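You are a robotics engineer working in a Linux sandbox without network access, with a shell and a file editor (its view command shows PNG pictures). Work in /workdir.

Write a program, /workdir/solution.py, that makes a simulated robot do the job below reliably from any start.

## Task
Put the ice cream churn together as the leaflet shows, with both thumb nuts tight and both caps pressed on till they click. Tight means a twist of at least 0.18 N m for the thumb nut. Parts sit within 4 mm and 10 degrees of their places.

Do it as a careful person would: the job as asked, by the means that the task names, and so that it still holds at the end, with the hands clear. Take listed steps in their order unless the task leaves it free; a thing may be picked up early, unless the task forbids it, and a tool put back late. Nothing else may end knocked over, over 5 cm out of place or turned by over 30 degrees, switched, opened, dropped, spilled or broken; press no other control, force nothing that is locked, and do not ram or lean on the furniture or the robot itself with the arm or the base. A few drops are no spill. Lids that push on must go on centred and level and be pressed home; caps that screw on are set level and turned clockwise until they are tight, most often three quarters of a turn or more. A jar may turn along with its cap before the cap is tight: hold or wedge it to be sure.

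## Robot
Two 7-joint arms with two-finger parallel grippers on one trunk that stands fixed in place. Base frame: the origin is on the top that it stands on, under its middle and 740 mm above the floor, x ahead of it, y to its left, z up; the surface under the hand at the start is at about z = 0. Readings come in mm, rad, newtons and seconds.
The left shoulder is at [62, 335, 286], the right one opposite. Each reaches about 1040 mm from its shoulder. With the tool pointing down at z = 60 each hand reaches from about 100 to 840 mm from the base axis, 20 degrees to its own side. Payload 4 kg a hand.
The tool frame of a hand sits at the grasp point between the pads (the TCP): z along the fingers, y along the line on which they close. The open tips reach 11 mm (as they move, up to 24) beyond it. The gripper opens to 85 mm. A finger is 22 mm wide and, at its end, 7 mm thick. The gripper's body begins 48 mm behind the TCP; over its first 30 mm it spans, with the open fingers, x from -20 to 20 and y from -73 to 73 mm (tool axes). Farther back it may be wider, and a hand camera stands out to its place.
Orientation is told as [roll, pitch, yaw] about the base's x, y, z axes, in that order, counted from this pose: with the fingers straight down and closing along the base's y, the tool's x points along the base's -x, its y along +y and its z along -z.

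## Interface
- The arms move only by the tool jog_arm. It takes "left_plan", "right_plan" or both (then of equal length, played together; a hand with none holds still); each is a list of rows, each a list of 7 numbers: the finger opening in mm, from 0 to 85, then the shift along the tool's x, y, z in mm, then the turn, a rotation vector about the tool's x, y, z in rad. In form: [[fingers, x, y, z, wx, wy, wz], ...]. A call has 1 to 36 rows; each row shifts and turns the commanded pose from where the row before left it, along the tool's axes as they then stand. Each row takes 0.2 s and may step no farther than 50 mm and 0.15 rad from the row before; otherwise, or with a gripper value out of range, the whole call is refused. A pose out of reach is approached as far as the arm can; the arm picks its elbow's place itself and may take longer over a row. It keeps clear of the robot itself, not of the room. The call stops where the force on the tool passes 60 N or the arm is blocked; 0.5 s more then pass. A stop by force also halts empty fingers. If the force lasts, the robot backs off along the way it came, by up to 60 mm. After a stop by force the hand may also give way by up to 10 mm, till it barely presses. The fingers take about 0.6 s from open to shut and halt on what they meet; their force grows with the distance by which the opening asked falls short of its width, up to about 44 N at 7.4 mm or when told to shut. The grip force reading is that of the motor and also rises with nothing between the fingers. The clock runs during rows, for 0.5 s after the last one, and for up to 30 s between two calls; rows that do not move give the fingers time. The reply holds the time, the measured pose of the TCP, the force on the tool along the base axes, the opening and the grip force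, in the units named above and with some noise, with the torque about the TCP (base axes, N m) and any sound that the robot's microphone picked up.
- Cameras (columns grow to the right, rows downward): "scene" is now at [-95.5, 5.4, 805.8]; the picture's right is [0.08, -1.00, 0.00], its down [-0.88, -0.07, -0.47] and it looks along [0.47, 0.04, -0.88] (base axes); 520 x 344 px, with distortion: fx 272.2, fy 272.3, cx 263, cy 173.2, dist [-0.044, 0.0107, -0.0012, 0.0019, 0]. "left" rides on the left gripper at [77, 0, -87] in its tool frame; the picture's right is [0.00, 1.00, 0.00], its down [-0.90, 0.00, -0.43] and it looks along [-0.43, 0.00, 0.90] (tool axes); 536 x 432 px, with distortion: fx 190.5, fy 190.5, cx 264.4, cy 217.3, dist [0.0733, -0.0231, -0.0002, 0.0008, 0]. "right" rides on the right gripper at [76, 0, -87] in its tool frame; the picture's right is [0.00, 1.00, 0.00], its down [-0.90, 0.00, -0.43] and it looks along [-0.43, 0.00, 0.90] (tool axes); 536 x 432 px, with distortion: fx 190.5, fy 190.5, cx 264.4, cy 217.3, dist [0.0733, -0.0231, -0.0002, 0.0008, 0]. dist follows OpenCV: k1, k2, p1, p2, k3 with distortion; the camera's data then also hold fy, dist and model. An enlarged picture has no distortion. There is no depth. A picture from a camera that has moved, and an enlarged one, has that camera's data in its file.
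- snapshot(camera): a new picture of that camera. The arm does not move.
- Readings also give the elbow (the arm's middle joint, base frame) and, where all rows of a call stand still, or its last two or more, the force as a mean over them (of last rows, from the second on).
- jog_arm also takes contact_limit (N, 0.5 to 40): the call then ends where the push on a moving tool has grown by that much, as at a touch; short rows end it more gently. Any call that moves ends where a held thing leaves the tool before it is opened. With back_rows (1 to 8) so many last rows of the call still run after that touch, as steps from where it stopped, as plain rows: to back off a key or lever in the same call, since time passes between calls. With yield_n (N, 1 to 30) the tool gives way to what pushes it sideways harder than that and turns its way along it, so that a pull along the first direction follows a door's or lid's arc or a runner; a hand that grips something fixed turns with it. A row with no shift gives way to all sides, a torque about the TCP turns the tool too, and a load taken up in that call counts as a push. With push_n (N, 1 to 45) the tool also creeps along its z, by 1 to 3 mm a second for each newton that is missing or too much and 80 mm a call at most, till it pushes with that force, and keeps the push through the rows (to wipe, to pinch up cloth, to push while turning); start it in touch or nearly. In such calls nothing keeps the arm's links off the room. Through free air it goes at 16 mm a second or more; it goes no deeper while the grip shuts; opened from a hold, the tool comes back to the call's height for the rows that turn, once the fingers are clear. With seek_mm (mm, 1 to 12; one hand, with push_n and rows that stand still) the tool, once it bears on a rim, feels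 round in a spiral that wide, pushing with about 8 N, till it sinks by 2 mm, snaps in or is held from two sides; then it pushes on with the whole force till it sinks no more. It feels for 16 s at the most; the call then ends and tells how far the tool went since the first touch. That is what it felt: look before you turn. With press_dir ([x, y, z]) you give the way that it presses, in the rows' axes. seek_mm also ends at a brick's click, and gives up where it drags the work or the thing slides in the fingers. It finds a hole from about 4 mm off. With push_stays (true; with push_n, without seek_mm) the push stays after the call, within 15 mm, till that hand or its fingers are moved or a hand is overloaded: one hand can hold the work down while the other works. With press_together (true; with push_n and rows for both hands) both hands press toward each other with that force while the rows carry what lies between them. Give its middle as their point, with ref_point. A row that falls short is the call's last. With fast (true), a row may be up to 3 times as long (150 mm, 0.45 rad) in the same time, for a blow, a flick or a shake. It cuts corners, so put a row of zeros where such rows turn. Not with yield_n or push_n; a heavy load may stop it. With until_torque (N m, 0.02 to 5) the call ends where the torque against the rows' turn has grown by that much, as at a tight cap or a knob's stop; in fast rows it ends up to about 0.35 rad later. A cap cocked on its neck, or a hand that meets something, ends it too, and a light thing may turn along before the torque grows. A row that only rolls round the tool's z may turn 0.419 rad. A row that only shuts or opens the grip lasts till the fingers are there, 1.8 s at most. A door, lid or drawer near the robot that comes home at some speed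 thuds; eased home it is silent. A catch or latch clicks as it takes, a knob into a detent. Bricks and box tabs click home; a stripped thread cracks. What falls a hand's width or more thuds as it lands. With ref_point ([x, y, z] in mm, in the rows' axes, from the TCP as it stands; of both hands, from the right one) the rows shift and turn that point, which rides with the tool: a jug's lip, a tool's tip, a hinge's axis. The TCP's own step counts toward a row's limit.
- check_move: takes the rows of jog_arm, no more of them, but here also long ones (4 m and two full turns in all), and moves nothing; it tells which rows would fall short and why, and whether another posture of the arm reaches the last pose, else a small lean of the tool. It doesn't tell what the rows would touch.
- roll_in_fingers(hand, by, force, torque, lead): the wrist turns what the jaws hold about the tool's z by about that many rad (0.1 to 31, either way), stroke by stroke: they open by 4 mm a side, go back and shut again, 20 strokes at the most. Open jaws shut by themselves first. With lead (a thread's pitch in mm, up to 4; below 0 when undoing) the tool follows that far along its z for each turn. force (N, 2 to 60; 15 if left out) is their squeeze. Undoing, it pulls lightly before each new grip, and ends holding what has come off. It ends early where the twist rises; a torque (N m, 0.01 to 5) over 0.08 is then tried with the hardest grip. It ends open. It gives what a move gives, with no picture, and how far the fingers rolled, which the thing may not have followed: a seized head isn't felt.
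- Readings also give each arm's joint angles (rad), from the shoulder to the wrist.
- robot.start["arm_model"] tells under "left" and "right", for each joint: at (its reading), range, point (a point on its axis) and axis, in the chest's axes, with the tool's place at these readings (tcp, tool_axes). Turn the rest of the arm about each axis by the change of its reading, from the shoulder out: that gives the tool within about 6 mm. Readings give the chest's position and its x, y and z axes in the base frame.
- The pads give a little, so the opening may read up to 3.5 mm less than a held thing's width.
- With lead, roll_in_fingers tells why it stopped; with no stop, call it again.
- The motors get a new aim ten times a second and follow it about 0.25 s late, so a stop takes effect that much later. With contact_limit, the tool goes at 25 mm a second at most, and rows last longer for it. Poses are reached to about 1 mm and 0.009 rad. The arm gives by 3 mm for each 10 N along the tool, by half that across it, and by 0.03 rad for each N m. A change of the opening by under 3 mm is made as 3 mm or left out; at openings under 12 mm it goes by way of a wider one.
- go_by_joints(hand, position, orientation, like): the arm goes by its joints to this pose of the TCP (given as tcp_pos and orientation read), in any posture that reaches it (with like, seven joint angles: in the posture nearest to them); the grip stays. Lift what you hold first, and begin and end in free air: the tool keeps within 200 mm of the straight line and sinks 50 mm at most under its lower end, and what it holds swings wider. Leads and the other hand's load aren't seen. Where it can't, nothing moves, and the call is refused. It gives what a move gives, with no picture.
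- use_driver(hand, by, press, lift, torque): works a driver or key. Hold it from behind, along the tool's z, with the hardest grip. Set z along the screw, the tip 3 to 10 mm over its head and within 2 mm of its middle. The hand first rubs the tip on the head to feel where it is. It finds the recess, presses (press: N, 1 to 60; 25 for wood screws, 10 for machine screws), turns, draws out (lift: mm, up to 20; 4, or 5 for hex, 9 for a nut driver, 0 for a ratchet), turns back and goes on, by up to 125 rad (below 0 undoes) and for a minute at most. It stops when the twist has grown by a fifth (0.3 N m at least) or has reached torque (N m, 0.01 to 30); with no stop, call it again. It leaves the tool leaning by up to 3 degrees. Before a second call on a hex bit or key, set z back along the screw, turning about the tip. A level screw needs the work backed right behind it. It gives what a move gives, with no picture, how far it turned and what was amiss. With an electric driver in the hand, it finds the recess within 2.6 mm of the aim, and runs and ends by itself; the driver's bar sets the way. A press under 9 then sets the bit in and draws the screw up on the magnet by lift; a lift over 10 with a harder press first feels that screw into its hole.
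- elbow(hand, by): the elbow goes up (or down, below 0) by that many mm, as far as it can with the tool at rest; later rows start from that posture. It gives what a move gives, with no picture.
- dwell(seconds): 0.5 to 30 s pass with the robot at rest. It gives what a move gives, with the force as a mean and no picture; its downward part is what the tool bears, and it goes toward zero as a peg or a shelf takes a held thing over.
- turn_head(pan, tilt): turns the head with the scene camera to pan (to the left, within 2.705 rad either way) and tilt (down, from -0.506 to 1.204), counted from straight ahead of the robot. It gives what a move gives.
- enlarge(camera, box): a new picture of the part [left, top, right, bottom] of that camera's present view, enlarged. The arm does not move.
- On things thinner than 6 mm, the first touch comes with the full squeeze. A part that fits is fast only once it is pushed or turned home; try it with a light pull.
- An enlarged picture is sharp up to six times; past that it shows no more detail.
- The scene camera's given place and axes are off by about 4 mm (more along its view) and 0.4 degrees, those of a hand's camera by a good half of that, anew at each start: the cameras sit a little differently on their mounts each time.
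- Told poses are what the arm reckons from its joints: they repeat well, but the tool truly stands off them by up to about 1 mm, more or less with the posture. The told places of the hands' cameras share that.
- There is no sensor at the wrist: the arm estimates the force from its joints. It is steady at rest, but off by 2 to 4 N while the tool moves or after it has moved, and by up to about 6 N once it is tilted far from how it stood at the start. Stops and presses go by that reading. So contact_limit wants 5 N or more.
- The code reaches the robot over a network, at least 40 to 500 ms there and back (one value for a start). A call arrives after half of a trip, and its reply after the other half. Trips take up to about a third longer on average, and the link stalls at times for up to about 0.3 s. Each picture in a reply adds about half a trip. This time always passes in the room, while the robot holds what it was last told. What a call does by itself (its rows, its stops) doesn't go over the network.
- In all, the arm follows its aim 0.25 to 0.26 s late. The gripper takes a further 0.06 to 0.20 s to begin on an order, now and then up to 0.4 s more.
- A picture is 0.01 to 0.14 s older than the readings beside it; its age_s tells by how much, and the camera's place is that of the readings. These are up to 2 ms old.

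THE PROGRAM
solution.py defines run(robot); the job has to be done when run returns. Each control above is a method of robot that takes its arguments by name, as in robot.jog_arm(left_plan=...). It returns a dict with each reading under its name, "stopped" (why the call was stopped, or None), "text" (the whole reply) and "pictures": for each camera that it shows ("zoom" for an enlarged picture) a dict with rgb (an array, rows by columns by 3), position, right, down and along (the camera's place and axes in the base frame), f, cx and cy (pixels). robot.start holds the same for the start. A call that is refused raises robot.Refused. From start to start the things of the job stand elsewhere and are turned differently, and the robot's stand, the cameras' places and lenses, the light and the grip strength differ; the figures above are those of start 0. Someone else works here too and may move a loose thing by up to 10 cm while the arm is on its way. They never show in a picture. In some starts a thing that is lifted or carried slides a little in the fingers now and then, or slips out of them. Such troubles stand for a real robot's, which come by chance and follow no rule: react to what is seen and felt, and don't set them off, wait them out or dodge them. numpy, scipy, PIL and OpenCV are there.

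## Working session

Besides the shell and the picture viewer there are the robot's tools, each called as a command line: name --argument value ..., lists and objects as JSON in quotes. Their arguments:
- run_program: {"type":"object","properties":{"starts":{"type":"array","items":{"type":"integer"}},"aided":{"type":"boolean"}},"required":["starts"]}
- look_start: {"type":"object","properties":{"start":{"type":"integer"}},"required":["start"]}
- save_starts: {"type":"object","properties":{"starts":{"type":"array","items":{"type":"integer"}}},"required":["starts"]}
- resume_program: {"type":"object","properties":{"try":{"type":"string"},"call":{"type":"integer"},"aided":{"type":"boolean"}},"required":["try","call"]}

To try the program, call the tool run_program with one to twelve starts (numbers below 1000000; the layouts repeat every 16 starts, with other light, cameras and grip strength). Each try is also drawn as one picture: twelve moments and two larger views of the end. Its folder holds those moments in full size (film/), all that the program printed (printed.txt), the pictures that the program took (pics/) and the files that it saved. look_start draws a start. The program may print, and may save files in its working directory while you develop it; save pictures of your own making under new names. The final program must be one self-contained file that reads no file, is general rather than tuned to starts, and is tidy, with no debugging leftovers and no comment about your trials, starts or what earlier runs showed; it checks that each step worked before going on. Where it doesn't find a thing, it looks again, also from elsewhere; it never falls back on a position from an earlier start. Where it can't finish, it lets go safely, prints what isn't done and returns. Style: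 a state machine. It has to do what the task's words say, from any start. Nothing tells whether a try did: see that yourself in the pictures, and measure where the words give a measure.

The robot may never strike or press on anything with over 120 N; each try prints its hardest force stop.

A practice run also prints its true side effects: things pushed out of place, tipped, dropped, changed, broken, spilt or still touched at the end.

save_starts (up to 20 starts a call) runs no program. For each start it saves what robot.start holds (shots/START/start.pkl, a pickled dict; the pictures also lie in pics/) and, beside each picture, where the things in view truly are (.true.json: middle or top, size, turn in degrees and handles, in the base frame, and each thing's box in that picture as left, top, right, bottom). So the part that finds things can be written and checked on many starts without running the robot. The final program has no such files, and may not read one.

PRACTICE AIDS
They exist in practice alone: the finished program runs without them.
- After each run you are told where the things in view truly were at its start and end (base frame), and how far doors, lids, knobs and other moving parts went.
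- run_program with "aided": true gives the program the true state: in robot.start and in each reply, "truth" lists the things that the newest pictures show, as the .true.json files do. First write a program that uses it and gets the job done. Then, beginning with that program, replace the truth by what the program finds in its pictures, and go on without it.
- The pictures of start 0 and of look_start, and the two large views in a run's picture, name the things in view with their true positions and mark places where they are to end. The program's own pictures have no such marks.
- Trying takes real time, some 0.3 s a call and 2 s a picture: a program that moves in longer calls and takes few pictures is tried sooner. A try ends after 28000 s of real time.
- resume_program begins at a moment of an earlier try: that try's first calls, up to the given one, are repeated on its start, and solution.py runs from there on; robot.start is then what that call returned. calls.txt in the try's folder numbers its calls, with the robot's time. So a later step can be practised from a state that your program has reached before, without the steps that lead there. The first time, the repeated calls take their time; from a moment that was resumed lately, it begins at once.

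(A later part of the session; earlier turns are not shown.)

run_program --starts '[13,7]' --aided true

```text
start 13: the program ran to its end; ended at 183 s after 102 calls; force stops 0; side effects: none; picture: runs/012_start13/film.png
truly, at the start (base frame, mm): churn tub middle [364.0, 60.0, 81.0], turned 45.0 degrees; cream can middle [153.0, -13.0, 53.0], turned 66.0 degrees; dasher shaft middle [81.0, -152.0, 83.0], turned 45.0 degrees; can lid middle [311.0, -177.0, 13.0], turned 129.0 degrees; wooden scraper middle [198.0, -269.0, 51.0], turned 45.0 degrees; wooden scraper middle [156.0, -226.0, 51.0], turned 45.0 degrees; bridge bar middle [553.0, 294.0, 5.0], turned 37.0 degrees; bearing collar middle [639.0, 180.0, 4.0], turned -157.0 degrees; crank arm middle [744.0, 293.0, 37.0], turned 31.0 degrees; crank grip middle [572.0, 206.0, 25.0], turned 173.0 degrees; thumb nut middle [329.0, 197.0, 8.0], turned -61.0 degrees; thumb nut middle [727.0, 174.0, 8.0], turned -55.0 degrees; shaft cap middle [627.0, 276.0, 9.0], turned -37.0 degrees; grip cap middle [549.0, 43.0, 8.0], turned -143.0 degrees; leaflet middle [403.0, 499.0, 133.0], turned 60.0 degrees
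truly, at the end (base frame, mm): churn tub middle [364.0, 60.0, 81.0], turned 45.0 degrees; cream can middle [153.0, -13.0, 53.0], turned 66.0 degrees; dasher shaft middle [81.0, -152.0, 83.0], turned 45.0 degrees; can lid middle [311.0, -177.0, 13.0], turned 129.0 degrees; wooden scraper middle [198.0, -269.0, 51.0], turned 45.0 degrees; wooden scraper middle [156.0, -226.0, 51.0], turned 45.0 degrees; bridge bar middle [553.0, 294.0, 5.0], turned 37.0 degrees; bearing collar middle [639.0, 180.0, 4.0], turned -157.0 degrees; crank arm middle [744.0, 293.0, 37.0], turned 31.0 degrees; crank grip middle [572.0, 206.0, 25.0], turned 173.0 degrees; thumb nut middle [329.0, 197.0, 8.0], turned -61.0 degrees; thumb nut middle [727.0, 174.0, 8.0], turned -55.0 degrees; shaft cap middle [627.0, 276.0, 9.0], turned -37.0 degrees; grip cap middle [549.0, 43.0, 8.0], turned -143.0 degrees; leaflet middle [403.0, 499.0, 133.0], turned 60.0 degrees
ad pan, tilt: [0.049, 1.051]
BAD clock: 172.1
left_tcp_pos: [554.3, 291.3, 188.4]
left_orientation: [-0.002, 0.002, 1.552]
left_wrist_force: [-1.8, -1.3, -1.0]
left_wrist_torque: [0.13, -0.13, 0.19]
left_finger_gap: 85.1
left_gripper_force: 0.0
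left_joint angles: [-0.578, 1.103, -1.569, 1.489, 1.105, 1.604, 0.672]
left_elbow: [365.9, 543.8, 481.0]
right_tcp_pos: [398.5, -400.5, 390.5]
right_orientation: [0.0, -0.003, -1.836]
right_wrist_force: [-1.1, 0.3, 0.7]
right_wrist_torque: [-0.09, -0.14, -0.1]
right_finger_gap: 85.1
right_gripper_force: 0.0
right_joint angles: [0.841, 0.108, 1.192, 1.539, -0.098, 1.562, 1.656]
right_elbow: [101.0, -297.9, 703.1]
left joints allow a turn about the tool's z of: [2.443, -5.411]
chest position: [0.0, 0.1, 286.0]
chest axes: [[1.0, 0.0, 0.0], [0.0, 1.0, 0.0], [0.0, 0.0, 1.0]]
head pan, tilt: [0.049, 1.051]
BAD clock: 178.1
left_tcp_pos: [555.7, 321.7, 188.7]
left_orientation: [0.005, 0.0, -1.627]
left_wrist_force: [0.4, -1.1, -1.0]
left_wrist_torque: [0.25, -0.02, 0.22]
left_finger_gap: 85.1
left_gripper_force: 0.0
left_joint angles: [-0.522, 0.745, -0.963, 1.497, 0.635, 1.229, -2.047]
left_elbow: [300.0, 476.9, 598.8]
right_tcp_pos: [398.5, -400.5, 390.5]
right_orientation: [0.0, -0.003, -1.836]
right_wrist_force: [-1.1, 0.4, 0.7]
right_wrist_torque: [-0.1, -0.13, -0.1]
right_finger_gap: 85.1
right_gripper_force: 0.1
right_joint angles: [0.84, 0.108, 1.192, 1.539, -0.098, 1.562, 1.656]
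right_elbow: [101.0, -297.9, 703.1]
left joints allow a turn about the tool's z of: [5.585, -2.443]
chest position: [0.0, 0.1, 286.0]
chest axes: [[1.0, 0.0, 0.0], [0.0, 1.0, 0.0], [0.0, 0.0, 1.0]]
head pan, tilt: [0.049, 1.051]
BAD clock: 182.8
left_tcp_pos: [400.1, 399.0, 378.0]
left_orientation: [0.009, -0.002, -1.421]
left_wrist_force: [0.5, -0.6, -1.5]
left_wrist_torque: [0.16, -0.05, -0.15]
left_finger_gap: 85.1
left_gripper_force: 0.0
left_joint angles: [-1.162, 0.206, -1.168, 1.531, 0.188, 1.522, -1.726]
left_elbow: [83.1, 407.1, 699.0]
right_tcp_pos: [398.5, -400.5, 390.5]
right_orientation: [0.0, -0.003, -1.836]
right_wrist_force: [-1.5, 0.3, 0.9]
right_wrist_torque: [-0.17, -0.21, -0.09]
right_finger_gap: 85.1
right_gripper_force: 0.1
right_joint angles: [0.84, 0.108, 1.19, 1.539, -0.098, 1.562, 1.656]
right_elbow: [101.0, -297.9, 703.1]
left joints allow a turn about the tool's z of: [5.585, -1.396]
chest position: [0.0, 0.1, 286.0]
chest axes: [[1.0, 0.0, 0.0], [0.0, 1.0, 0.0], [0.0, 0.0, 1.0]]
head pan, tilt: [0.049, 1.051]

start 7: the program ran to its end; ended at 172 s after 102 calls; force stops 1, the hardest at 77 N; side effects: none; picture: runs/012_start7/film.png
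truly, at the start (base frame, mm): churn tub middle [364.0, 60.0, 81.0], turned 45.0 degrees; cream can middle [168.0, -59.0, 53.0], turned -121.0 degrees; dasher shaft middle [81.0, -152.0, 83.0], turned 45.0 degrees; can lid middle [404.0, -153.0, 13.0], turned 77.0 degrees; wooden scraper middle [198.0, -269.0, 51.0], turned 45.0 degrees; wooden scraper middle [156.0, -226.0, 51.0], turned 45.0 degrees; bridge bar middle [565.0, 379.0, 5.0], turned -128.0 degrees; bearing collar middle [467.0, 191.0, 4.0], turned 61.0 degrees; crank arm middle [781.0, 274.0, 37.0], turned -138.0 degrees; crank grip middle [545.0, 149.0, 25.0], turned 3.0 degrees; thumb nut middle [263.0, 195.0, 8.0], turned -9.0 degrees; thumb nut middle [461.0, -45.0, 8.0], turned -169.0 degrees; shaft cap middle [681.0, 275.0, 9.0], turned -142.0 degrees; grip cap middle [400.0, 226.0, 8.0], turned -108.0 degrees; leaflet middle [360.0, 500.0, 133.0], turned 35.0 degrees
truly, at the end (base frame, mm): churn tub middle [363.0, 61.0, 81.0], turned 44.0 degrees; cream can middle [168.0, -59.0, 53.0], turned -121.0 degrees; dasher shaft middle [81.0, -152.0, 83.0], turned 45.0 degrees; can lid middle [404.0, -153.0, 13.0], turned 77.0 degrees; wooden scraper middle [198.0, -269.0, 51.0], turned 45.0 degrees; wooden scraper middle [156.0, -226.0, 51.0], turned 45.0 degrees; bridge bar middle [565.0, 379.0, 5.0], turned -128.0 degrees; bearing collar middle [467.0, 191.0, 4.0], turned 61.0 degrees; crank arm middle [781.0, 274.0, 37.0], turned -138.0 degrees; crank grip middle [545.0, 149.0, 25.0], turned 3.0 degrees; thumb nut middle [263.0, 195.0, 8.0], turned -9.0 degrees; thumb nut middle [461.0, -45.0, 8.0], turned -169.0 degrees; shaft cap middle [681.0, 275.0, 9.0], turned -142.0 degrees; grip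 cap middle [400.0, 226.0, 8.0], turned -108.0 degrees; leaflet middle [360.0, 500.0, 133.0], turned 35.0 degrees
-0.016, -0.005, 1.725]
left_wrist_force: [0.9, -0.8, 0.6]
left_wrist_torque: [0.16, -0.09, 0.02]
left_finger_gap: 85.3
left_gripper_force: 0.1
left_joint angles: [-0.705, 0.89, -1.292, 1.424, 0.867, 1.442, 0.84]
left_elbow: [300.0, 547.3, 555.3]
right_tcp_pos: [399.5, -399.7, 389.9]
right_orientation: [0.0, -0.002, -1.81]
right_wrist_force: [-0.9, 0.4, -0.5]
right_wrist_torque: [-0.04, -0.09, 0.02]
right_finger_gap: 85.3
right_gripper_force: 0.0
right_joint angles: [0.82, 0.108, 1.166, 1.539, -0.096, 1.56, 1.676]
right_elbow: [102.0, -298.8, 703.8]
left joints allow a turn about the tool's z of: [2.443, -5.411]
chest position: [0.1, 0.0, 285.7]
chest axes: [[1.0, 0.0, 0.0], [0.0, 1.0, 0.0], [0.0, 0.0, 1.0]]
head pan, tilt: [0.126, 1.042]
stops so far: 1, the hardest at 77 N
BAD clock: 167.7
left_tcp_pos: [560.7, 405.6, 213.1]
left_orientation: [0.012, 0.007, -1.451]
left_wrist_force: [-0.4, -0.5, 0.7]
left_wrist_torque: [0.2, -0.19, -0.16]
left_finger_gap: 85.3
left_gripper_force: 0.1
left_joint angles: [-0.485, 0.606, -0.569, 1.431, 0.346, 1.19, -1.819]
left_elbow: [266.0, 446.1, 634.1]
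right_tcp_pos: [399.5, -399.7, 390.0]
right_orientation: [0.0, -0.002, -1.81]
right_wrist_force: [-1.0, 0.6, -0.6]
right_wrist_torque: [-0.07, -0.09, 0.02]
right_finger_gap: 85.3
right_gripper_force: 0.1
right_joint angles: [0.82, 0.108, 1.166, 1.539, -0.096, 1.56, 1.676]
right_elbow: [102.0, -298.8, 703.8]
left joints allow a turn about the tool's z of: [5.411, -2.269]
chest position: [0.1, 0.0, 285.7]
chest axes: [[1.0, 0.0, 0.0], [0.0, 1.0, 0.0], [0.0, 0.0, 1.0]]
head pan, tilt: [0.126, 1.042]
stops so far: 1, the hardest at 77 N
BAD clock: 172.3
left_tcp_pos: [397.0, 394.7, 400.9]
left_orientation: [0.016, 0.002, -1.415]
left_wrist_force: [1.0, -0.2, 0.7]
left_wrist_torque: [0.29, 0.28, -0.38]
left_finger_gap: 85.3
left_gripper_force: 0.1
left_joint angles: [-0.719, 0.084, -0.581, 1.485, 0.049, 1.569, -1.587]
left_elbow: [79.9, 356.2, 705.0]
right_tcp_pos: [399.5, -399.7, 390.0]
right_orientation: [0.0, -0.002, -1.81]
right_wrist_force: [-1.2, 0.7, -0.4]
right_wrist_torque: [-0.1, -0.14, 0.0]
right_finger_gap: 85.3
right_gripper_force: 0.0
right_joint angles: [0.82, 0.108, 1.166, 1.539, -0.096, 1.56, 1.676]
right_elbow: [102.0, -298.8, 703.8]
left joints allow a turn about the tool's z of: [5.585, -1.396]
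chest position: [0.1, 0.0, 285.7]
chest axes: [[1.0, 0.0, 0.0], [0.0, 1.0, 0.0], [0.0, 0.0, 1.0]]
head pan, tilt: [0.126, 1.042]
stops so far: 1, the hardest at 77 N
```

```bash
cd /workdir; ls runs; ls runs/012*
```

```text
002_start1
003_start8
004_start8
005_start8
006_start0
007_start0
008_start5
009_start5
010_start3
011_start3
012_start13
012_start7
runs/012_start13:
calls.txt
data.pkl
film
film.png
pics
printed.txt
solution.py

runs/012_start7:
calls.txt
data.pkl
film
film.png
pics
printed.txt
solution.py
```

```bash
cd /workdir && ls -la . src runs && cat build.sh && cat src/a_geom.py src/b_shapes.py
```

```text
.:
total 96
drwxr-xr-x  8 agent agent  4096 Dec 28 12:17 .
drwxr-xr-x 22 root  root   4096 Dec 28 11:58 ..
drwxr-xr-x  2 agent agent  4096 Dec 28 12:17 __pycache__
-rwxr-xr-x  1 agent agent   123 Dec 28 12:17 build.sh
-rw-r--r--  1 agent agent   781 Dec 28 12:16 dev.py
-rw-r--r--  1 agent agent  2103 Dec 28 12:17 ex.py
-rw-r--r--  1 agent agent  2662 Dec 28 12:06 lib0.py
-rw-r--r--  1 agent agent  1270 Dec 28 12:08 m1.py
-rw-r--r--  1 agent agent  2400 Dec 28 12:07 meas.py
-rw-r--r--  1 agent agent   463 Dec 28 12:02 mont.py
drwxr-xr-x  2 agent agent  4096 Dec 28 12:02 pics
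drwxr-xr-x 14 agent agent  4096 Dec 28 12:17 runs
drwxr-xr-x 18 agent agent  4096 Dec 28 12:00 shots
-rw-r--r--  1 agent agent 27428 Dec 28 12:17 solution.py
drwxr-xr-x  2 agent agent  4096 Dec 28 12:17 src
drwxr-xr-x  3 agent agent  4096 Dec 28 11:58 start0
-rw-r--r--  1 agent agent  1148 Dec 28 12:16 t1.py
-rw-r--r--  1 agent agent   842 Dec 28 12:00 tab.py

runs:
total 56
drwxr-xr-x 14 agent agent 4096 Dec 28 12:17 .
drwxr-xr-x  8 agent agent 4096 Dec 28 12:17 ..
drwxr-xr-x  3 agent agent 4096 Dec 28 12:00 002_start1
drwxr-xr-x  4 agent agent 4096 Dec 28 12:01 003_start8
drwxr-xr-x  4 agent agent 4096 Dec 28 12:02 004_start8
drwxr-xr-x  4 agent agent 4096 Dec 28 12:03 005_start8
drwxr-xr-x  4 agent agent 4096 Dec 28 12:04 006_start0
drwxr-xr-x  4 agent agent 4096 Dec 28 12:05 007_start0
drwxr-xr-x  4 agent agent 4096 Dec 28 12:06 008_start5
drwxr-xr-x  4 agent agent 4096 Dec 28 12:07 009_start5
drwxr-xr-x  4 agent agent 4096 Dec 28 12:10 010_start3
drwxr-xr-x  4 agent agent 4096 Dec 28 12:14 011_start3
drwxr-xr-x  4 agent agent 4096 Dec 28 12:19 012_start13
drwxr-xr-x  4 agent agent 4096 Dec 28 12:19 012_start7

src:
total 44
drwxr-xr-x 2 agent agent 4096 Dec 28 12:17 .
drwxr-xr-x 8 agent agent 4096 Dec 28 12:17 ..
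-rw-r--r-- 1 agent agent 1956 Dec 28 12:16 a_geom.py
-rw-r--r-- 1 agent agent 8882 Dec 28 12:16 b_shapes.py
-rw-r--r-- 1 agent agent 9095 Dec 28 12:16 c_fit.py
-rw-r--r-- 1 agent agent 5392 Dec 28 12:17 e_hand.py
#!/bin/bash
# usage: build.sh tailfile
cd /workdir
cat src/[a-y]_*.py "$@" > solution.py
python3 -m py_compile solution.py
"""Put the ice cream churn together as its leaflet shows.

Lengths are in mm and angles in rad. Poses are 4 x 4 matrices. A part's own frame has its origin
in the middle of its underside, z up, and x along its long side.
"""
import cv2
import numpy as np
from scipy.spatial.transform import Rotation

UP = np.array([0.0, 0.0, 1.0])
TOOL_DOWN = np.diag([-1.0, 1.0, -1.0, 1.0])


# ---------------------------------------------------------------------------------- poses

def pose(shift=(0, 0, 0), turn=(0, 0, 0)):
    matrix = np.eye(4)
    matrix[:3, :3] = cv2.Rodrigues(np.array(turn, float))[0]
    matrix[:3, 3] = shift
    return matrix


def upright(x, y, z=0.0, yaw=0.0):
    return pose((x, y, z), (0, 0, yaw))


def inverse(matrix):
    result = np.eye(4)
    result[:3, :3] = matrix[:3, :3].T
    result[:3, 3] = -matrix[:3, :3].T @ matrix[:3, 3]
    return result


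def apply(matrix, points):
    return np.asarray(points, float) @ matrix[:3, :3].T + matrix[:3, 3]


def shifted(matrix, shift):
    result = matrix.copy()
    result[:3, 3] += shift
    return result


def raised(matrix, height):
    return shifted(matrix, UP * height)


def at_height(matrix, z):
    return raised(matrix, z - matrix[2, 3])


def turn_of(matrix):
    return Rotation.from_matrix(matrix[:3, :3]).as_rotvec()


def yaw_of(matrix):
    return np.arctan2(matrix[1, 0], matrix[0, 0])


def lean_of(matrix):
    return np.arccos(min(1.0, abs(matrix[2, 2])))


def wrap(angle, period=2 * np.pi):
    return (angle + period / 2) % period - period / 2


def apart(a, b):
    """The level distance between two poses."""
    return np.linalg.norm(a[:2, 3] - b[:2, 3])


def heading(angle):
    return np.array([np.cos(angle), np.sin(angle), 0.0])


def tool_pose(point, facing, lean=0.0):
    """Fingers down at the point, the camera on the side `facing`, leaning away from the camera."""
    return upright(*point, facing + np.pi) @ TOOL_DOWN @ pose(turn=(0, lean, 0))


# ---------------------------------------------------------------------------------- shapes

class Shape:
    """The edges that a camera can see on a thing, and the convex solids that hide them."""

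    def __init__(self):
        self.points, self.tangents, self.flanks, self.solids = [], [], [], []

    def ring(self, radius, z, at=(0, 0), span=(0, 2 * np.pi), step=1.2):
        count = int(np.clip(radius * (span[1] - span[0]) / step, 10, 90))
        angle = span[0] + (np.arange(count) + 0.5) * (span[1] - span[0]) / count
        cos, sin = np.cos(angle), np.sin(angle)
        self.points.append(np.c_[at[0] + radius * cos, at[1] + radius * sin, np.full(count, z)])
        self.tangents.append(np.c_[-sin, cos, np.zeros(count)])
        return self

    def line(self, start, end, step=1.2):
        start, end = np.array(start, float), np.array(end, float)
        length = np.linalg.norm(end - start)
        count = int(np.clip(length / step, 3, 24))
        self.points.append(start + np.outer((np.arange(count) + 1) / (count + 1), end - start))
        self.tangents.append(np.tile((end - start) / length, (count, 1)))
        return self

    def oblong(self, half_x, half_y, z, at=(0, 0), step=1.2):
        corners = [(at[0] + i * half_x, at[1] + j * half_y, z)
                   for i, j in ((-1, -1), (1, -1), (1, 1), (-1, 1))]
        for start, end in zip(corners, corners[1:] + corners[:1]):
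            self.line(start, end, step)
        return self

    def uprights(self, half_x, half_y, low, high, at=(0, 0)):
        for i, j in ((-1, -1), (1, -1), (1, 1), (-1, 1)):
            x, y = at[0] + i * half_x, at[1] + j * half_y
            self.line((x, y, low), (x, y, high), 3.0)
        return self

    def box(self, low, high):
        self.solids.append((np.r_[np.eye(3), -np.eye(3)], np.r_[high, np.negative(low)]))
        return self

    def prism(self, corners, low, high):
        corners = np.array(corners, float)
        sides = np.roll(corners, -1, 0) - corners
        normals = np.c_[sides[:, 1], -sides[:, 0]] / np.linalg.norm(sides, axis=1)[:, None]
        self.solids.append((np.r_[np.c_[normals, np.zeros(len(corners))], [UP, -UP]],
                            np.r_[(normals * corners).sum(1), high, -low]))
        return self

    def turned(self, profile, at=(0, 0), flanks=True):
        """A round body with a convex profile of (radius, z), from the bottom up."""
        angle = np.arange(32) * np.pi / 16
        normals, offsets = [[UP, -UP]], [[profile[-1][1], -profile[0][1]]]
        for (r0, z0), (r1, z1) in zip(profile, profile[1:]):
            slope = (r0 - r1) / (z1 - z0)
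            normal = np.c_[np.cos(angle), np.sin(angle), np.full(32, slope)] / np.hypot(1, slope)
            rim = np.c_[at[0] + r0 * np.cos(angle), at[1] + r0 * np.sin(angle), np.full(32, z0)]
            normals.append(normal)
            offsets.append((normal * rim).sum(1))
            if flanks and z1 - z0 > 3:
                self.flanks.append((np.array(at, float), r0, z0, r1, z1))
        self.solids.append((np.concatenate(normals), np.concatenate(offsets)))
        return self

    def outline(self, eye, screens=()):
        """Points and tangents of the edges seen from the eye; screens are (shape, pose) in the way."""
        contour = Shape()
        for at, r0, z0, r1, z1 in self.flanks:
            offset = eye[:2] - at
            reach = (r0 + (r1 - r0) * (eye[2] - z0) / (z1 - z0)) / max(np.linalg.norm(offset), 1e-6)
            if abs(reach) < 0.6:
                for sign in (-1, 1):
                    way = heading(np.arctan2(offset[1], offset[0]) + sign * np.arccos(reach))[:2]
                    contour.line((*(at + r0 * way), z0), (*(at + r1 * way), z1), 2.0)
        points = np.concatenate(self.points + contour.points)
        tangents = np.concatenate(self.tangents + contour.tangents)
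        seen = ~self.hides(points, eye, -0.2)
        for shape, place in screens:
            back = inverse(place)
            seen &= ~shape.hides(apply(back, points), apply(back, eye), 0.6)
        return points[seen], tangents[seen]

    def hides(self, points, eye, margin):
        """Which of the lines from the points to the eye pass through one of the solids."""
        hidden = np.zeros(len(points), bool)
        for normals, offsets in self.solids:
            room = offsets + margin - points @ normals.T
            rate = (eye - points) @ normals.T
            crossing = room / np.where(np.abs(rate) < 1e-9, 1e-9, rate)
            leave = np.where(rate > -1e-9, crossing, 1.0).min(1)
            enter = np.where(rate <= -1e-9, crossing, 0.0).max(1)
            hidden |= np.maximum(enter, 0.0) < np.minimum(leave, 1.0)
        return hidden


STUD_OFFSET, STUD_TOP, EAR_TOP, TUB_RIM, TUB_FLOOR = 100.0, 162.0, 136.0, 122.0, 12.0
BLADE_OFFSET, BLADE_TOP, BAR_TOP, SHAFT_TOP = 32.0, 79.5, 34.0, 166.0
SOCKET_TOP, PIN_OFFSET, PIN_TOP, CRANK_TOP = 27.0, 68.0, 74.0, 14.0


def tub_shape():
    shape = Shape()
    for sign in (-1, 1):
        at = (sign * STUD_OFFSET, 0)
        shape.oblong(13, 15, EAR_TOP, at).ring(2.0, STUD_TOP, at)
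        shape.turned([(3, EAR_TOP), (3, STUD_TOP - 1.5), (2, STUD_TOP)], at)
        shape.box((at[0] - 13, -15, TUB_RIM), (at[0] + 13, 15, EAR_TOP))
    return shape


def can_shape():
    shape = Shape().ring(47.5, 106).ring(50, 106)
    return shape.turned([(50, 0), (50, 106)], flanks=False)


def socket_shape():
    return Shape().ring(5.5, SOCKET_TOP).ring(10.3, SOCKET_TOP)


def dasher_shape():
    shape = Shape().oblong(2.7, 1.2, SHAFT_TOP, step=0.5).oblong(4, 2.5, SHAFT_TOP - 3.6, step=0.8)
    shape.uprights(4, 2.5, 139, SHAFT_TOP - 3.6).box((-4, -2.5, 138), (4, 2.5, SHAFT_TOP - 3.6))
    shape.turned([(5, BAR_TOP), (5, 136)])
    shape.oblong(44, 6, BAR_TOP, step=2.5).box((-44, -6, BAR_TOP - 8), (44, 6, BAR_TOP))
    for sign in (-1, 1):
        x = sign * BLADE_OFFSET
        shape.oblong(3.7, 0.7, BLADE_TOP, (x, 0), 0.8).oblong(5, 2, BLADE_TOP - 4, (x, 0))
        shape.box((x - 5, -2, BAR_TOP), (x + 5, 2, BLADE_TOP - 4))
    return shape


def scraper_shape():
    shape = Shape().oblong(5.4, 2.4, 57, step=0.6).oblong(11, 6, 57).oblong(11, 6, 0, step=3)
    return shape.uprights(10.7, 5.7, 0, 57).box((-10.7, -5.7, 0), (10.7, 5.7, 57))


def lid_shape():
    shape = Shape().ring(6.2, 25, step=0.7).ring(14.3, 25).ring(52, 8, step=5)
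    return shape.turned([(15, 8), (15, 25)], flanks=False)


def bridge_shape():
    shape = Shape().ring(6.2, 10)
    for sign in (-1, 1):
        at = (sign * STUD_OFFSET, 0)
        shape.ring(3.9, 10, at).ring(12.5, 10, at, (-sign * np.pi / 2, np.pi - sign * np.pi / 2), 2.5)
        for side in (-1, 1):
            shape.line((0, side * 21, 10), (at[0], side * 12.5, 10), 5)
    return shape.prism([(-112, -11), (0, -21), (112, -11), (112, 11), (0, 21), (-112, 11)], 0, 10)


def collar_shape():
    shape = Shape().ring(5.6, 8, step=0.7).ring(12.3, 8).ring(13, 7.3).ring(13, 0.7)
    return shape.turned([(13, 0), (13, 7.3), (12.3, 8)])


def nut_shape():
    shape = Shape().ring(3.4, 16, step=0.5).ring(12.2, 16).ring(13.2, 15.2).ring(13.2, 0.8)
    return shape.turned([(13.2, 0), (13.2, 15.2), (12.2, 16)])


def crank_shape():
    shape = Shape().oblong(4.25, 2.75, CRANK_TOP, step=0.6)
    shape.ring(13, CRANK_TOP, span=(np.pi / 2, 1.5 * np.pi))
    shape.ring(9, CRANK_TOP, (PIN_OFFSET, 0), (-np.pi / 2, np.pi / 2))
    for side in (-1, 1):
        shape.line((0, side * 13, CRANK_TOP), (PIN_OFFSET, side * 9, CRANK_TOP), 3)
    shape.ring(1.5, PIN_TOP, (PIN_OFFSET, 0))
    shape.turned([(4, CRANK_TOP), (4, PIN_TOP - 4), (1.5, PIN_TOP)], (PIN_OFFSET, 0))
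    return shape.prism([(-13, -13), (77, -9), (77, 9), (-13, 13)], 0, CRANK_TOP)


def grip_shape():
    shape = Shape().ring(4.6, 50, step=0.6).ring(10.5, 50)
    return shape.turned([(10.5, 0), (13, 8), (14, 25), (13, 42), (10.5, 50)])


def shaft_cap_shape():
    shape = Shape().ring(8.3, 18).ring(11, 10).ring(11, 0)
    return shape.turned([(11, 0), (11, 10), (10.4, 15), (8.3, 18)])


def grip_cap_shape():
    shape = Shape().ring(6, 16, step=0.8).ring(8, 9).ring(8, 0)
    return shape.turned([(8, 0), (8, 9), (7.5, 13), (6, 16)])


def fingertip(gap):
    """How far the finger tips reach beyond the TCP at this opening."""
    return np.sqrt(57.15 ** 2 - (gap / 2 - 4.9) ** 2) - 32.6


def gripper_shape(gap):
    shape, tip = Shape(), fingertip(gap)
    for sign in (-1, 1):
        for inner, outer, half, low, high in ((0.6, 7, 11, tip - 37.5, tip),
                                              (7, 16, 8, tip - 45, tip - 6),
                                              (1, 36, 18, -90, tip - 39)):
            sides = sorted((sign * (gap / 2 + inner), sign * (gap / 2 + outer)))
            shape.box((-half, sides[0], low), (half, sides[1], high))
    return shape.box((-20, -45, -100), (20, 45, -48))
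```

```bash
cd /workdir && cat src/c_fit.py src/e_hand.py && cat dev.py ex.py
```

```text
# ---------------------------------------------------------------------------------- pictures

class View:
    """A picture with its camera's pose. For a hand's camera, `tool` is the pose of that hand."""

    def __init__(self, picture, tool=None, gap=None, correction=None):
        self.rgb = picture["rgb"]
        self.focal = np.array([picture["f"], picture.get("fy", picture["f"])])
        self.centre = np.array([picture["cx"], picture["cy"]])
        self.distortion = picture.get("dist")
        self.told = np.eye(4)
        self.told[:3] = np.c_[picture["right"], picture["down"], picture["along"], picture["position"]]
        self.told[:3, :3] = Rotation.from_matrix(self.told[:3, :3]).as_matrix()
        self.camera = self.told if correction is None else self.told @ correction
        self.tool, self.gap = tool, gap
        self.blurred = {}

    def pixels(self, points):
        """Where points, given in the camera's frame, lie in the picture."""
        depth = np.maximum(points[..., 2], 1e-3)
        x, y = points[..., 0] / depth, points[..., 1] / depth
        if self.distortion is not None:
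            k1, k2, p1, p2, k3 = self.distortion
            r2 = np.minimum(x * x + y * y, 3.2)
            scale = 1 + r2 * (k1 + r2 * (k2 + r2 * k3))
            x, y = (x * scale + 2 * p1 * x * y + p2 * (r2 + 2 * x * x),
                    y * scale + p1 * (r2 + 2 * y * y) + 2 * p2 * x * y)
        return np.stack([x, y], -1) * self.focal + self.centre

    def project(self, points):
        return self.pixels(apply(inverse(self.camera), points))

    def covers(self, pixels, border=2):
        height, width = self.rgb.shape[:2]
        return ((pixels[..., 0] > border) & (pixels[..., 0] < width - 1 - border)
                & (pixels[..., 1] > border) & (pixels[..., 1] < height - 1 - border))

    def scale(self, point):
        """Pixels for each mm at the point."""
        return self.focal[0] / max(apply(inverse(self.camera), point)[2], 1.0)

    def colours(self, pixels, blur):
        """Lab colours at the pixels, in the picture blurred by so many pixels."""
        blur = round(blur, 1)
        if blur not in self.blurred:
            lab = cv2.cvtColor(self.rgb.astype(np.float32) / 255, cv2.COLOR_RGB2LAB)
            self.blurred[blur] = cv2.GaussianBlur(lab, (0, 0), blur)
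        return sample(self.blurred[blur], pixels)


def sample(image, pixels):
    flat = pixels.reshape(-1, 2).astype(np.float32)
    grid = np.zeros((-(-len(flat) // 1024) * 1024, 2), np.float32)
    grid[:len(flat)] = flat
    values = cv2.remap(image, grid.reshape(-1, 1024, 2), None, cv2.INTER_LINEAR,
                       borderMode=cv2.BORDER_REPLICATE)
    return values.reshape(len(grid), -1)[:len(flat)].reshape(*pixels.shape[:-1], -1)


class Edges:
    """The edges of a shape that one view should show, with their normals in its picture."""

    def __init__(self, shape, place, view, screens=(), camera=None):
        camera = view.camera if camera is None else camera
        back = inverse(place)
        screens = [(other, back @ where) for other, where in screens]
        if view.tool is not None:
            screens.append((gripper_shape(view.gap), back @ view.tool))
        points, tangents = shape.outline(apply(back, camera[:3, 3]), screens)
        into_camera = inverse(camera) @ place
        pixels = view.pixels(apply(into_camera, points))
        along = view.pixels(apply(into_camera, points + 0.1 * tangents)) - pixels
        length = np.linalg.norm(along, axis=1)
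        self.scale = view.focal[0] / max(np.median(apply(into_camera, points)[:, 2]), 1) if len(points) else 1.0
        keep = view.covers(pixels, 4) & (length > 0.02 * self.scale)
        self.view, self.points, self.pixels = view, points[keep], pixels[keep]
        self.along = along[keep] / length[keep, None]
        self.normals = self.along[:, ::-1] * (1, -1)

    def support(self, pixels, blur):
        """How well the picture shows these edges at each of several placings, from 0 to 1."""
        def contrast(way):
            step = way * max(1.0, blur)
            return np.linalg.norm(self.view.colours(pixels + step, blur)
                                  - self.view.colours(pixels - step, blur), axis=-1)
        across = np.maximum(contrast(self.normals) - contrast(self.along), 0)
        return (across / (across + 5)).sum(-1)

    def offsets(self, reach):
        """For each point, how many pixels away the nearest clear edge lies, and how clear it is."""
        steps = np.arange(-np.ceil(reach) - 2, np.ceil(reach) + 2.1, 0.5)
        across = self.pixels[:, None] + steps[None, :, None] * self.normals[:, None]
        profile = sum(self.view.colours(across + k * self.along[:, None], 0.9) for k in (-1.5, 0, 1.5)) / 3
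        slope = np.linalg.norm(profile[:, 4:] - profile[:, :-4], axis=-1)
        before, middle, after = slope[:, :-2], slope[:, 1:-1], slope[:, 2:]
        clarity = middle ** 2 / (middle ** 2 + 9)
        steps = steps[3:-3]
        merit = (middle >= before) * (middle > after) * clarity * np.exp(-0.5 * (steps / (0.7 * reach)) ** 2)
        rows, best = np.arange(len(merit)), merit.argmax(1)
        before, middle, after = before[rows, best], middle[rows, best], after[rows, best]
        fine = 0.25 * (before - after) / np.minimum(before - 2 * middle + after, -1e-6)
        return steps[best] + np.clip(fine, -0.3, 0.3), clarity[rows, best] * (merit[rows, best] > 0)


def adjust(shape, views, model, spread, screens=(), reaches=(5, 3.5, 2.5, 2, 1.5, 1.5), start=None):
    """Fit the parameters of model(parameters, view) -> (place, camera) to the edges in the views.

    `spread` is the likely size of each parameter. Returns them and the share of edges confirmed.
    """
    spread = np.asarray(spread, float)
    values = np.zeros(len(spread)) if start is None else np.array(start, float)
    share = 0.0
    for reach in reaches:
        matrix, vector = np.diag(spread ** -2), -values / spread ** 2
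        confirmed = expected = 0.0
        for view in views:
            place, camera = model(values, view)
            edges = Edges(shape, place, view, screens, camera)
            if len(edges.points) < 6:
                continue
            offsets, clarity = edges.offsets(reach)
            rates = []
            for nudge in np.diag(spread * 1e-2):
                place, camera = model(values + nudge, view)
                moved = view.pixels(apply(inverse(camera) @ place, edges.points))
                rates.append(((moved - edges.pixels) * edges.normals).sum(1) / nudge.sum())
            rates = np.array(rates).T
            weights = 0.5 * clarity / (1 + (offsets / (0.5 * reach)) ** 2)
            matrix = matrix + rates.T @ (rates * weights[:, None])
            vector = vector + rates.T @ (weights * offsets)
            confirmed += (clarity * (np.abs(offsets) < 1.2)).sum()
            expected += len(offsets)
        values = values + np.linalg.solve(matrix, vector)
        share = confirmed / max(expected, 20)
    return values, share


def scan(shape, views, place, candidates, step, screens=()):
    """The best of candidate poses that lie about `step` mm apart around `place`."""
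    total = np.zeros(len(candidates))
    for view in views:
        edges = Edges(shape, place, view, screens)
        if len(edges.points) < 6:
            continue
        blur = float(np.clip(0.5 * step * edges.scale, 0.9, 6))
        for first in range(0, len(candidates), 500):
            into_camera = inverse(view.camera) @ candidates[first:first + 500]
            points = edges.points @ into_camera[:, :3, :3].transpose(0, 2, 1) + into_camera[:, None, :3, 3]
            total[first:first + 500] += edges.support(view.pixels(points), blur)
    return candidates[total.argmax()]


def spaced(extent, step):
    return np.arange(-int(extent / step), int(extent / step) + 1) * step


def level_search(shape, views, place, extent, swing=0.0, screens=()):
    """Search for the shape within `extent` mm and `swing` rad of a pose, keeping its height."""
    size = np.sqrt((np.concatenate(shape.points)[:, :2] ** 2).sum(1).mean())
    step = max(extent / 8, 0.4)
    while True:
        turns = [place @ upright(0, 0, 0, yaw) for yaw in spaced(swing, step / size)]
        candidates = np.array([shifted(turn, (x, y, 0)) for turn in turns
                               for x in spaced(extent, step) for y in spaced(extent, step)])
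        place = scan(shape, views, place, candidates, step, screens)
        if step <= 0.4:
            return place
        extent, swing, step = 1.6 * step, min(swing, 1.6 * step / size), max(step / 2.5, 0.4)


def settle_on_edges(shape, views, place, spread, screens=(), pivot=(0, 0, 0)):
    """Refine a pose. `spread` tells how far it may shift along and turn about its own axes."""
    def moved(values):
        return place @ pose(np.add(pivot, values[:3]), values[3:]) @ pose(np.negative(pivot))
    values, share = adjust(shape, views, lambda values, view: (moved(values), view.camera), spread, screens)
    return moved(values), share


# ---------------------------------------------------------------------------------- hands

CAMERA_OUT = 76.0
ROW_SHIFT, ROW_TURN, ROW_ROLL, ROWS_PER_CALL = 48.0, 0.145, 0.41, 36


class Trouble(Exception):
    """A step did not go as it should."""


class Hand:
    """One arm with its gripper and camera."""

    def __init__(self, robot, name, hands):
        self.robot, self.name, self.hands = robot, name, hands
        self.side = 1 if name == "left" else -1
        self.read(robot.start)
        model = robot.start["arm_model"][name]
        self.shoulder = np.add(robot.start["chest position"], model["point"][1])
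        self.aim, self.opening = self.tool.copy(), 85.0
        self.correction = np.eye(4)
        self.lens = View(robot.start["pictures"][name])
        self.mount = inverse(self.tool) @ self.lens.told

    def read(self, reply):
        self.tool = np.eye(4)
        self.tool[:3, :3] = Rotation.from_euler("xyz", reply[self.name + "_orientation"]).as_matrix()
        self.tool = shifted(self.tool @ TOOL_DOWN, reply[self.name + "_tcp_pos"])
        self.gap = reply[self.name + "_finger_gap"]
        self.force = np.array(reply[self.name + "_wrist_force"])
        self.joints = np.array(reply[self.name + "_joint angles"])

    def call(self, control, **arguments):
        reply = getattr(self.robot, control)(**arguments)
        for hand in self.hands.values():
            hand.read(reply)
        return reply

    def rows(self, poses, start=None):
        rows, last = [], self.aim if start is None else start
        for target in poses:
            step = inverse(last) @ target
            rows.append([float(value) for value in (self.opening, *step[:3, 3], *turn_of(step))])
            last = target
        return rows

    def follow(self, poses, **options):
        """Move through poses that lie at most one row apart. Returns the last reply."""
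        for first in range(0, len(poses), ROWS_PER_CALL):
            part = poses[first:first + ROWS_PER_CALL]
            reply = self.call("jog_arm", **{self.name + "_plan": self.rows(part)}, **options)
            self.aim = part[-1]
            if reply["stopped"]:
                self.aim = self.tool.copy()
                break
        return reply

    def straight(self, target, start=None, step=ROW_SHIFT):
        start = self.aim if start is None else start
        shift, turn = target[:3, 3] - start[:3, 3], turn_of(inverse(start) @ target)
        count = max(1, int(np.ceil(max(np.linalg.norm(shift) / step, np.linalg.norm(turn) / ROW_TURN))))
        return [shifted(start @ pose(turn=turn * k / count), shift * k / count) for k in range(1, count + 1)]

    def polar(self, tool):
        """Bearing and distance from the shoulder, height, the camera's side against that bearing, lean."""
        offset = tool[:2, 3] - self.shoulder[:2]
        bearing = np.arctan2(offset[1], offset[0])
        facing = np.arctan2(-tool[0, 1], tool[1, 1]) + np.pi
        lean = np.arctan2(tool[:3, 2] @ heading(facing), -tool[2, 2])
        return np.array([bearing, np.linalg.norm(offset), tool[2, 3], wrap(facing - bearing), lean])

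    def from_polar(self, values):
        bearing, distance, z, twist, lean = values
        point = self.shoulder * (1, 1, 0) + distance * heading(bearing) + UP * z
        return tool_pose(point, bearing + twist, lean)

    def swing(self, target, start=None):
        """A path round the shoulder that keeps the wrist within its range."""
        first, last = self.polar(self.aim if start is None else start), self.polar(target)
        if start is None:
            wrist = -self.side * self.joints[6]
            first[3] = wrist + wrap(first[3] - wrist)
        change = last - first
        length = np.linalg.norm([change[0] * max(first[1], last[1]), change[1], change[2]])
        turn = np.hypot(change[0] + change[3], change[4])
        if length < 0.01 and abs(change[4]) < 1e-4:
            count = np.ceil(turn / ROW_ROLL)
        else:
            count = np.ceil(max(length / (0.95 * ROW_SHIFT), turn / (0.92 * ROW_TURN)))
        return [self.from_polar(first + change * k / count) for k in range(1, int(count))] + [target]

    def set_fingers(self, opening):
        self.opening = float(opening)
        return self.follow([self.aim])

    def view(self, picture):
        return View(picture, self.tool.copy(), self.gap, self.correction)

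    def snapshot(self):
        return self.view(self.robot.snapshot(camera=self.name)["pictures"][self.name])

    def close_up(self, points, margin):
        """An enlarged picture of the points with a margin in mm round them."""
        points = apply(inverse(self.tool @ self.mount @ self.correction), np.atleast_2d(points))
        pixels = self.lens.pixels(points)
        box = frame_round(self.lens, pixels, margin * self.lens.focal[0] / max(points[:, 2].min(), 50))
        return self.view(self.robot.enlarge(camera=self.name, box=box)["pictures"]["zoom"])


def frame_round(lens, pixels, margin):
    """A box of the picture's own proportions that holds the pixels."""
    size = np.array(lens.rgb.shape[1::-1], float)
    low, high = pixels.min(0) - margin, pixels.max(0) + margin
    extent = size * np.clip(((high - low) / size).max(), 1 / 7, 1)
    corner = np.clip((low + high - extent) / 2, 0, size - extent)
    return [int(value) for value in (*corner, *(corner + extent))]


import json,glob,os,pickle
import numpy as np, cv2
src=''.join(open(f).read() for f in sorted(glob.glob('/workdir/src/[a-y]_*.py')))
exec(src)
def loadpic(f):
    f=f[:-4] if f.endswith('.png') else f
    p=json.load(open(f+'.json'))
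    p={k:(np.array(v) if isinstance(v,list) else v) for k,v in p.items()}
    p['rgb']=cv2.imread(f+'.png')[:,:,::-1].copy()
    return p
def draw(shape,place,view,screens=(),k=1,im=None,col=(0,255,0)):
    if im is None: im=cv2.resize(view.rgb[:,:,::-1],None,fx=k,fy=k,interpolation=cv2.INTER_CUBIC)
    e=Edges(shape,place,view,screens)
    for u,v in e.pixels: cv2.circle(im,(int(((u+.5)*k-.5)*16),int(((v+.5)*k-.5)*16)),12,col,-1,cv2.LINE_AA,4)
    return im
from meas import sheet
np.set_printoptions(precision=3,suppress=True,linewidth=160)
import pickle
def run(robot):
    np.set_printoptions(precision=3,suppress=True,linewidth=160)
    hands={}
    for n in ('left','right'): hands[n]=Hand(robot,n,hands)
    T={}
    for t in robot.start['truth']: T.setdefault(t['name'],[]).append(t)
    tub=T['churn tub'][0]; tp=upright(*tub['centre'][:2],0,np.radians(tub['yaw']))
    data=[]
    def go(h,t):
        r=h.follow(h.swing(t))
        if r['stopped'] or np.linalg.norm(h.tool[:3,3]-t[:3,3])>2: print('BAD',r['text'])
    def park(h):
        h.follow(h.straight(at_height(h.aim,390))); go(h,tool_pose((400,h.side*400,390),h.side*0.19+h.polar(h.aim)[3].clip(-2.4,2.4)))
    park(hands['left'])
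    for n in ('right','left'):
        h=hands[n]
        b=h.polar(tp)[0]
        tw=[2.3,0.8,-0.8,-2.3]
        for k in tw:
            go(h,tool_pose((*tp[:2,3],290),b+k))
            for s in (-1,1):
                v=h.close_up(apply(tp,[(s*100,0,136),(s*100,0,162)]),26); data.append((n,'tub',v))
            print(n,k,h.joints,(inverse(h.tool)@v.told)[:3,3],turn_of(inverse(h.mount)@inverse(h.tool)@v.told))
        names=['cream can','can lid'] if n=='right' else ['bearing collar','crank arm','crank grip','thumb nut','shaft cap','grip cap','bridge bar']
        for name in names:
            t=T[name][0]; c=np.array(t['centre']); top=t['foot_top_z'][1]; size=t['size']
            b=h.polar(upright(*c))[0]
            z=max(top+70,130)
            h.follow(h.straight(at_height(h.aim,260)))
            if name=='bridge bar': z=200
            for k,(twist,out) in enumerate([(0.3,-76),(-1.5,0),(1.6,30)]):
                p=np.array([c[0],c[1],z])+heading(b+twist)*out
                if k==0: go(h,tool_pose((p[0],p[1],260),b+twist))
                go(h,tool_pose(p,b+twist))
                box=apply(upright(c[0],c[1],0,np.radians(t['yaw'])),[(i*size[0]/2,j*size[1]/2,zz) for i in (-1,1) for j in (-1,1) for zz in (0,top)])
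                data.append((n,name,h.close_up(box,3)))
        park(h)
    out=[]
    for n,name,v in data:
        out.append((n,name,dict(v.__dict__)))
    pickle.dump((T,out),open('data.pkl','wb'))
```

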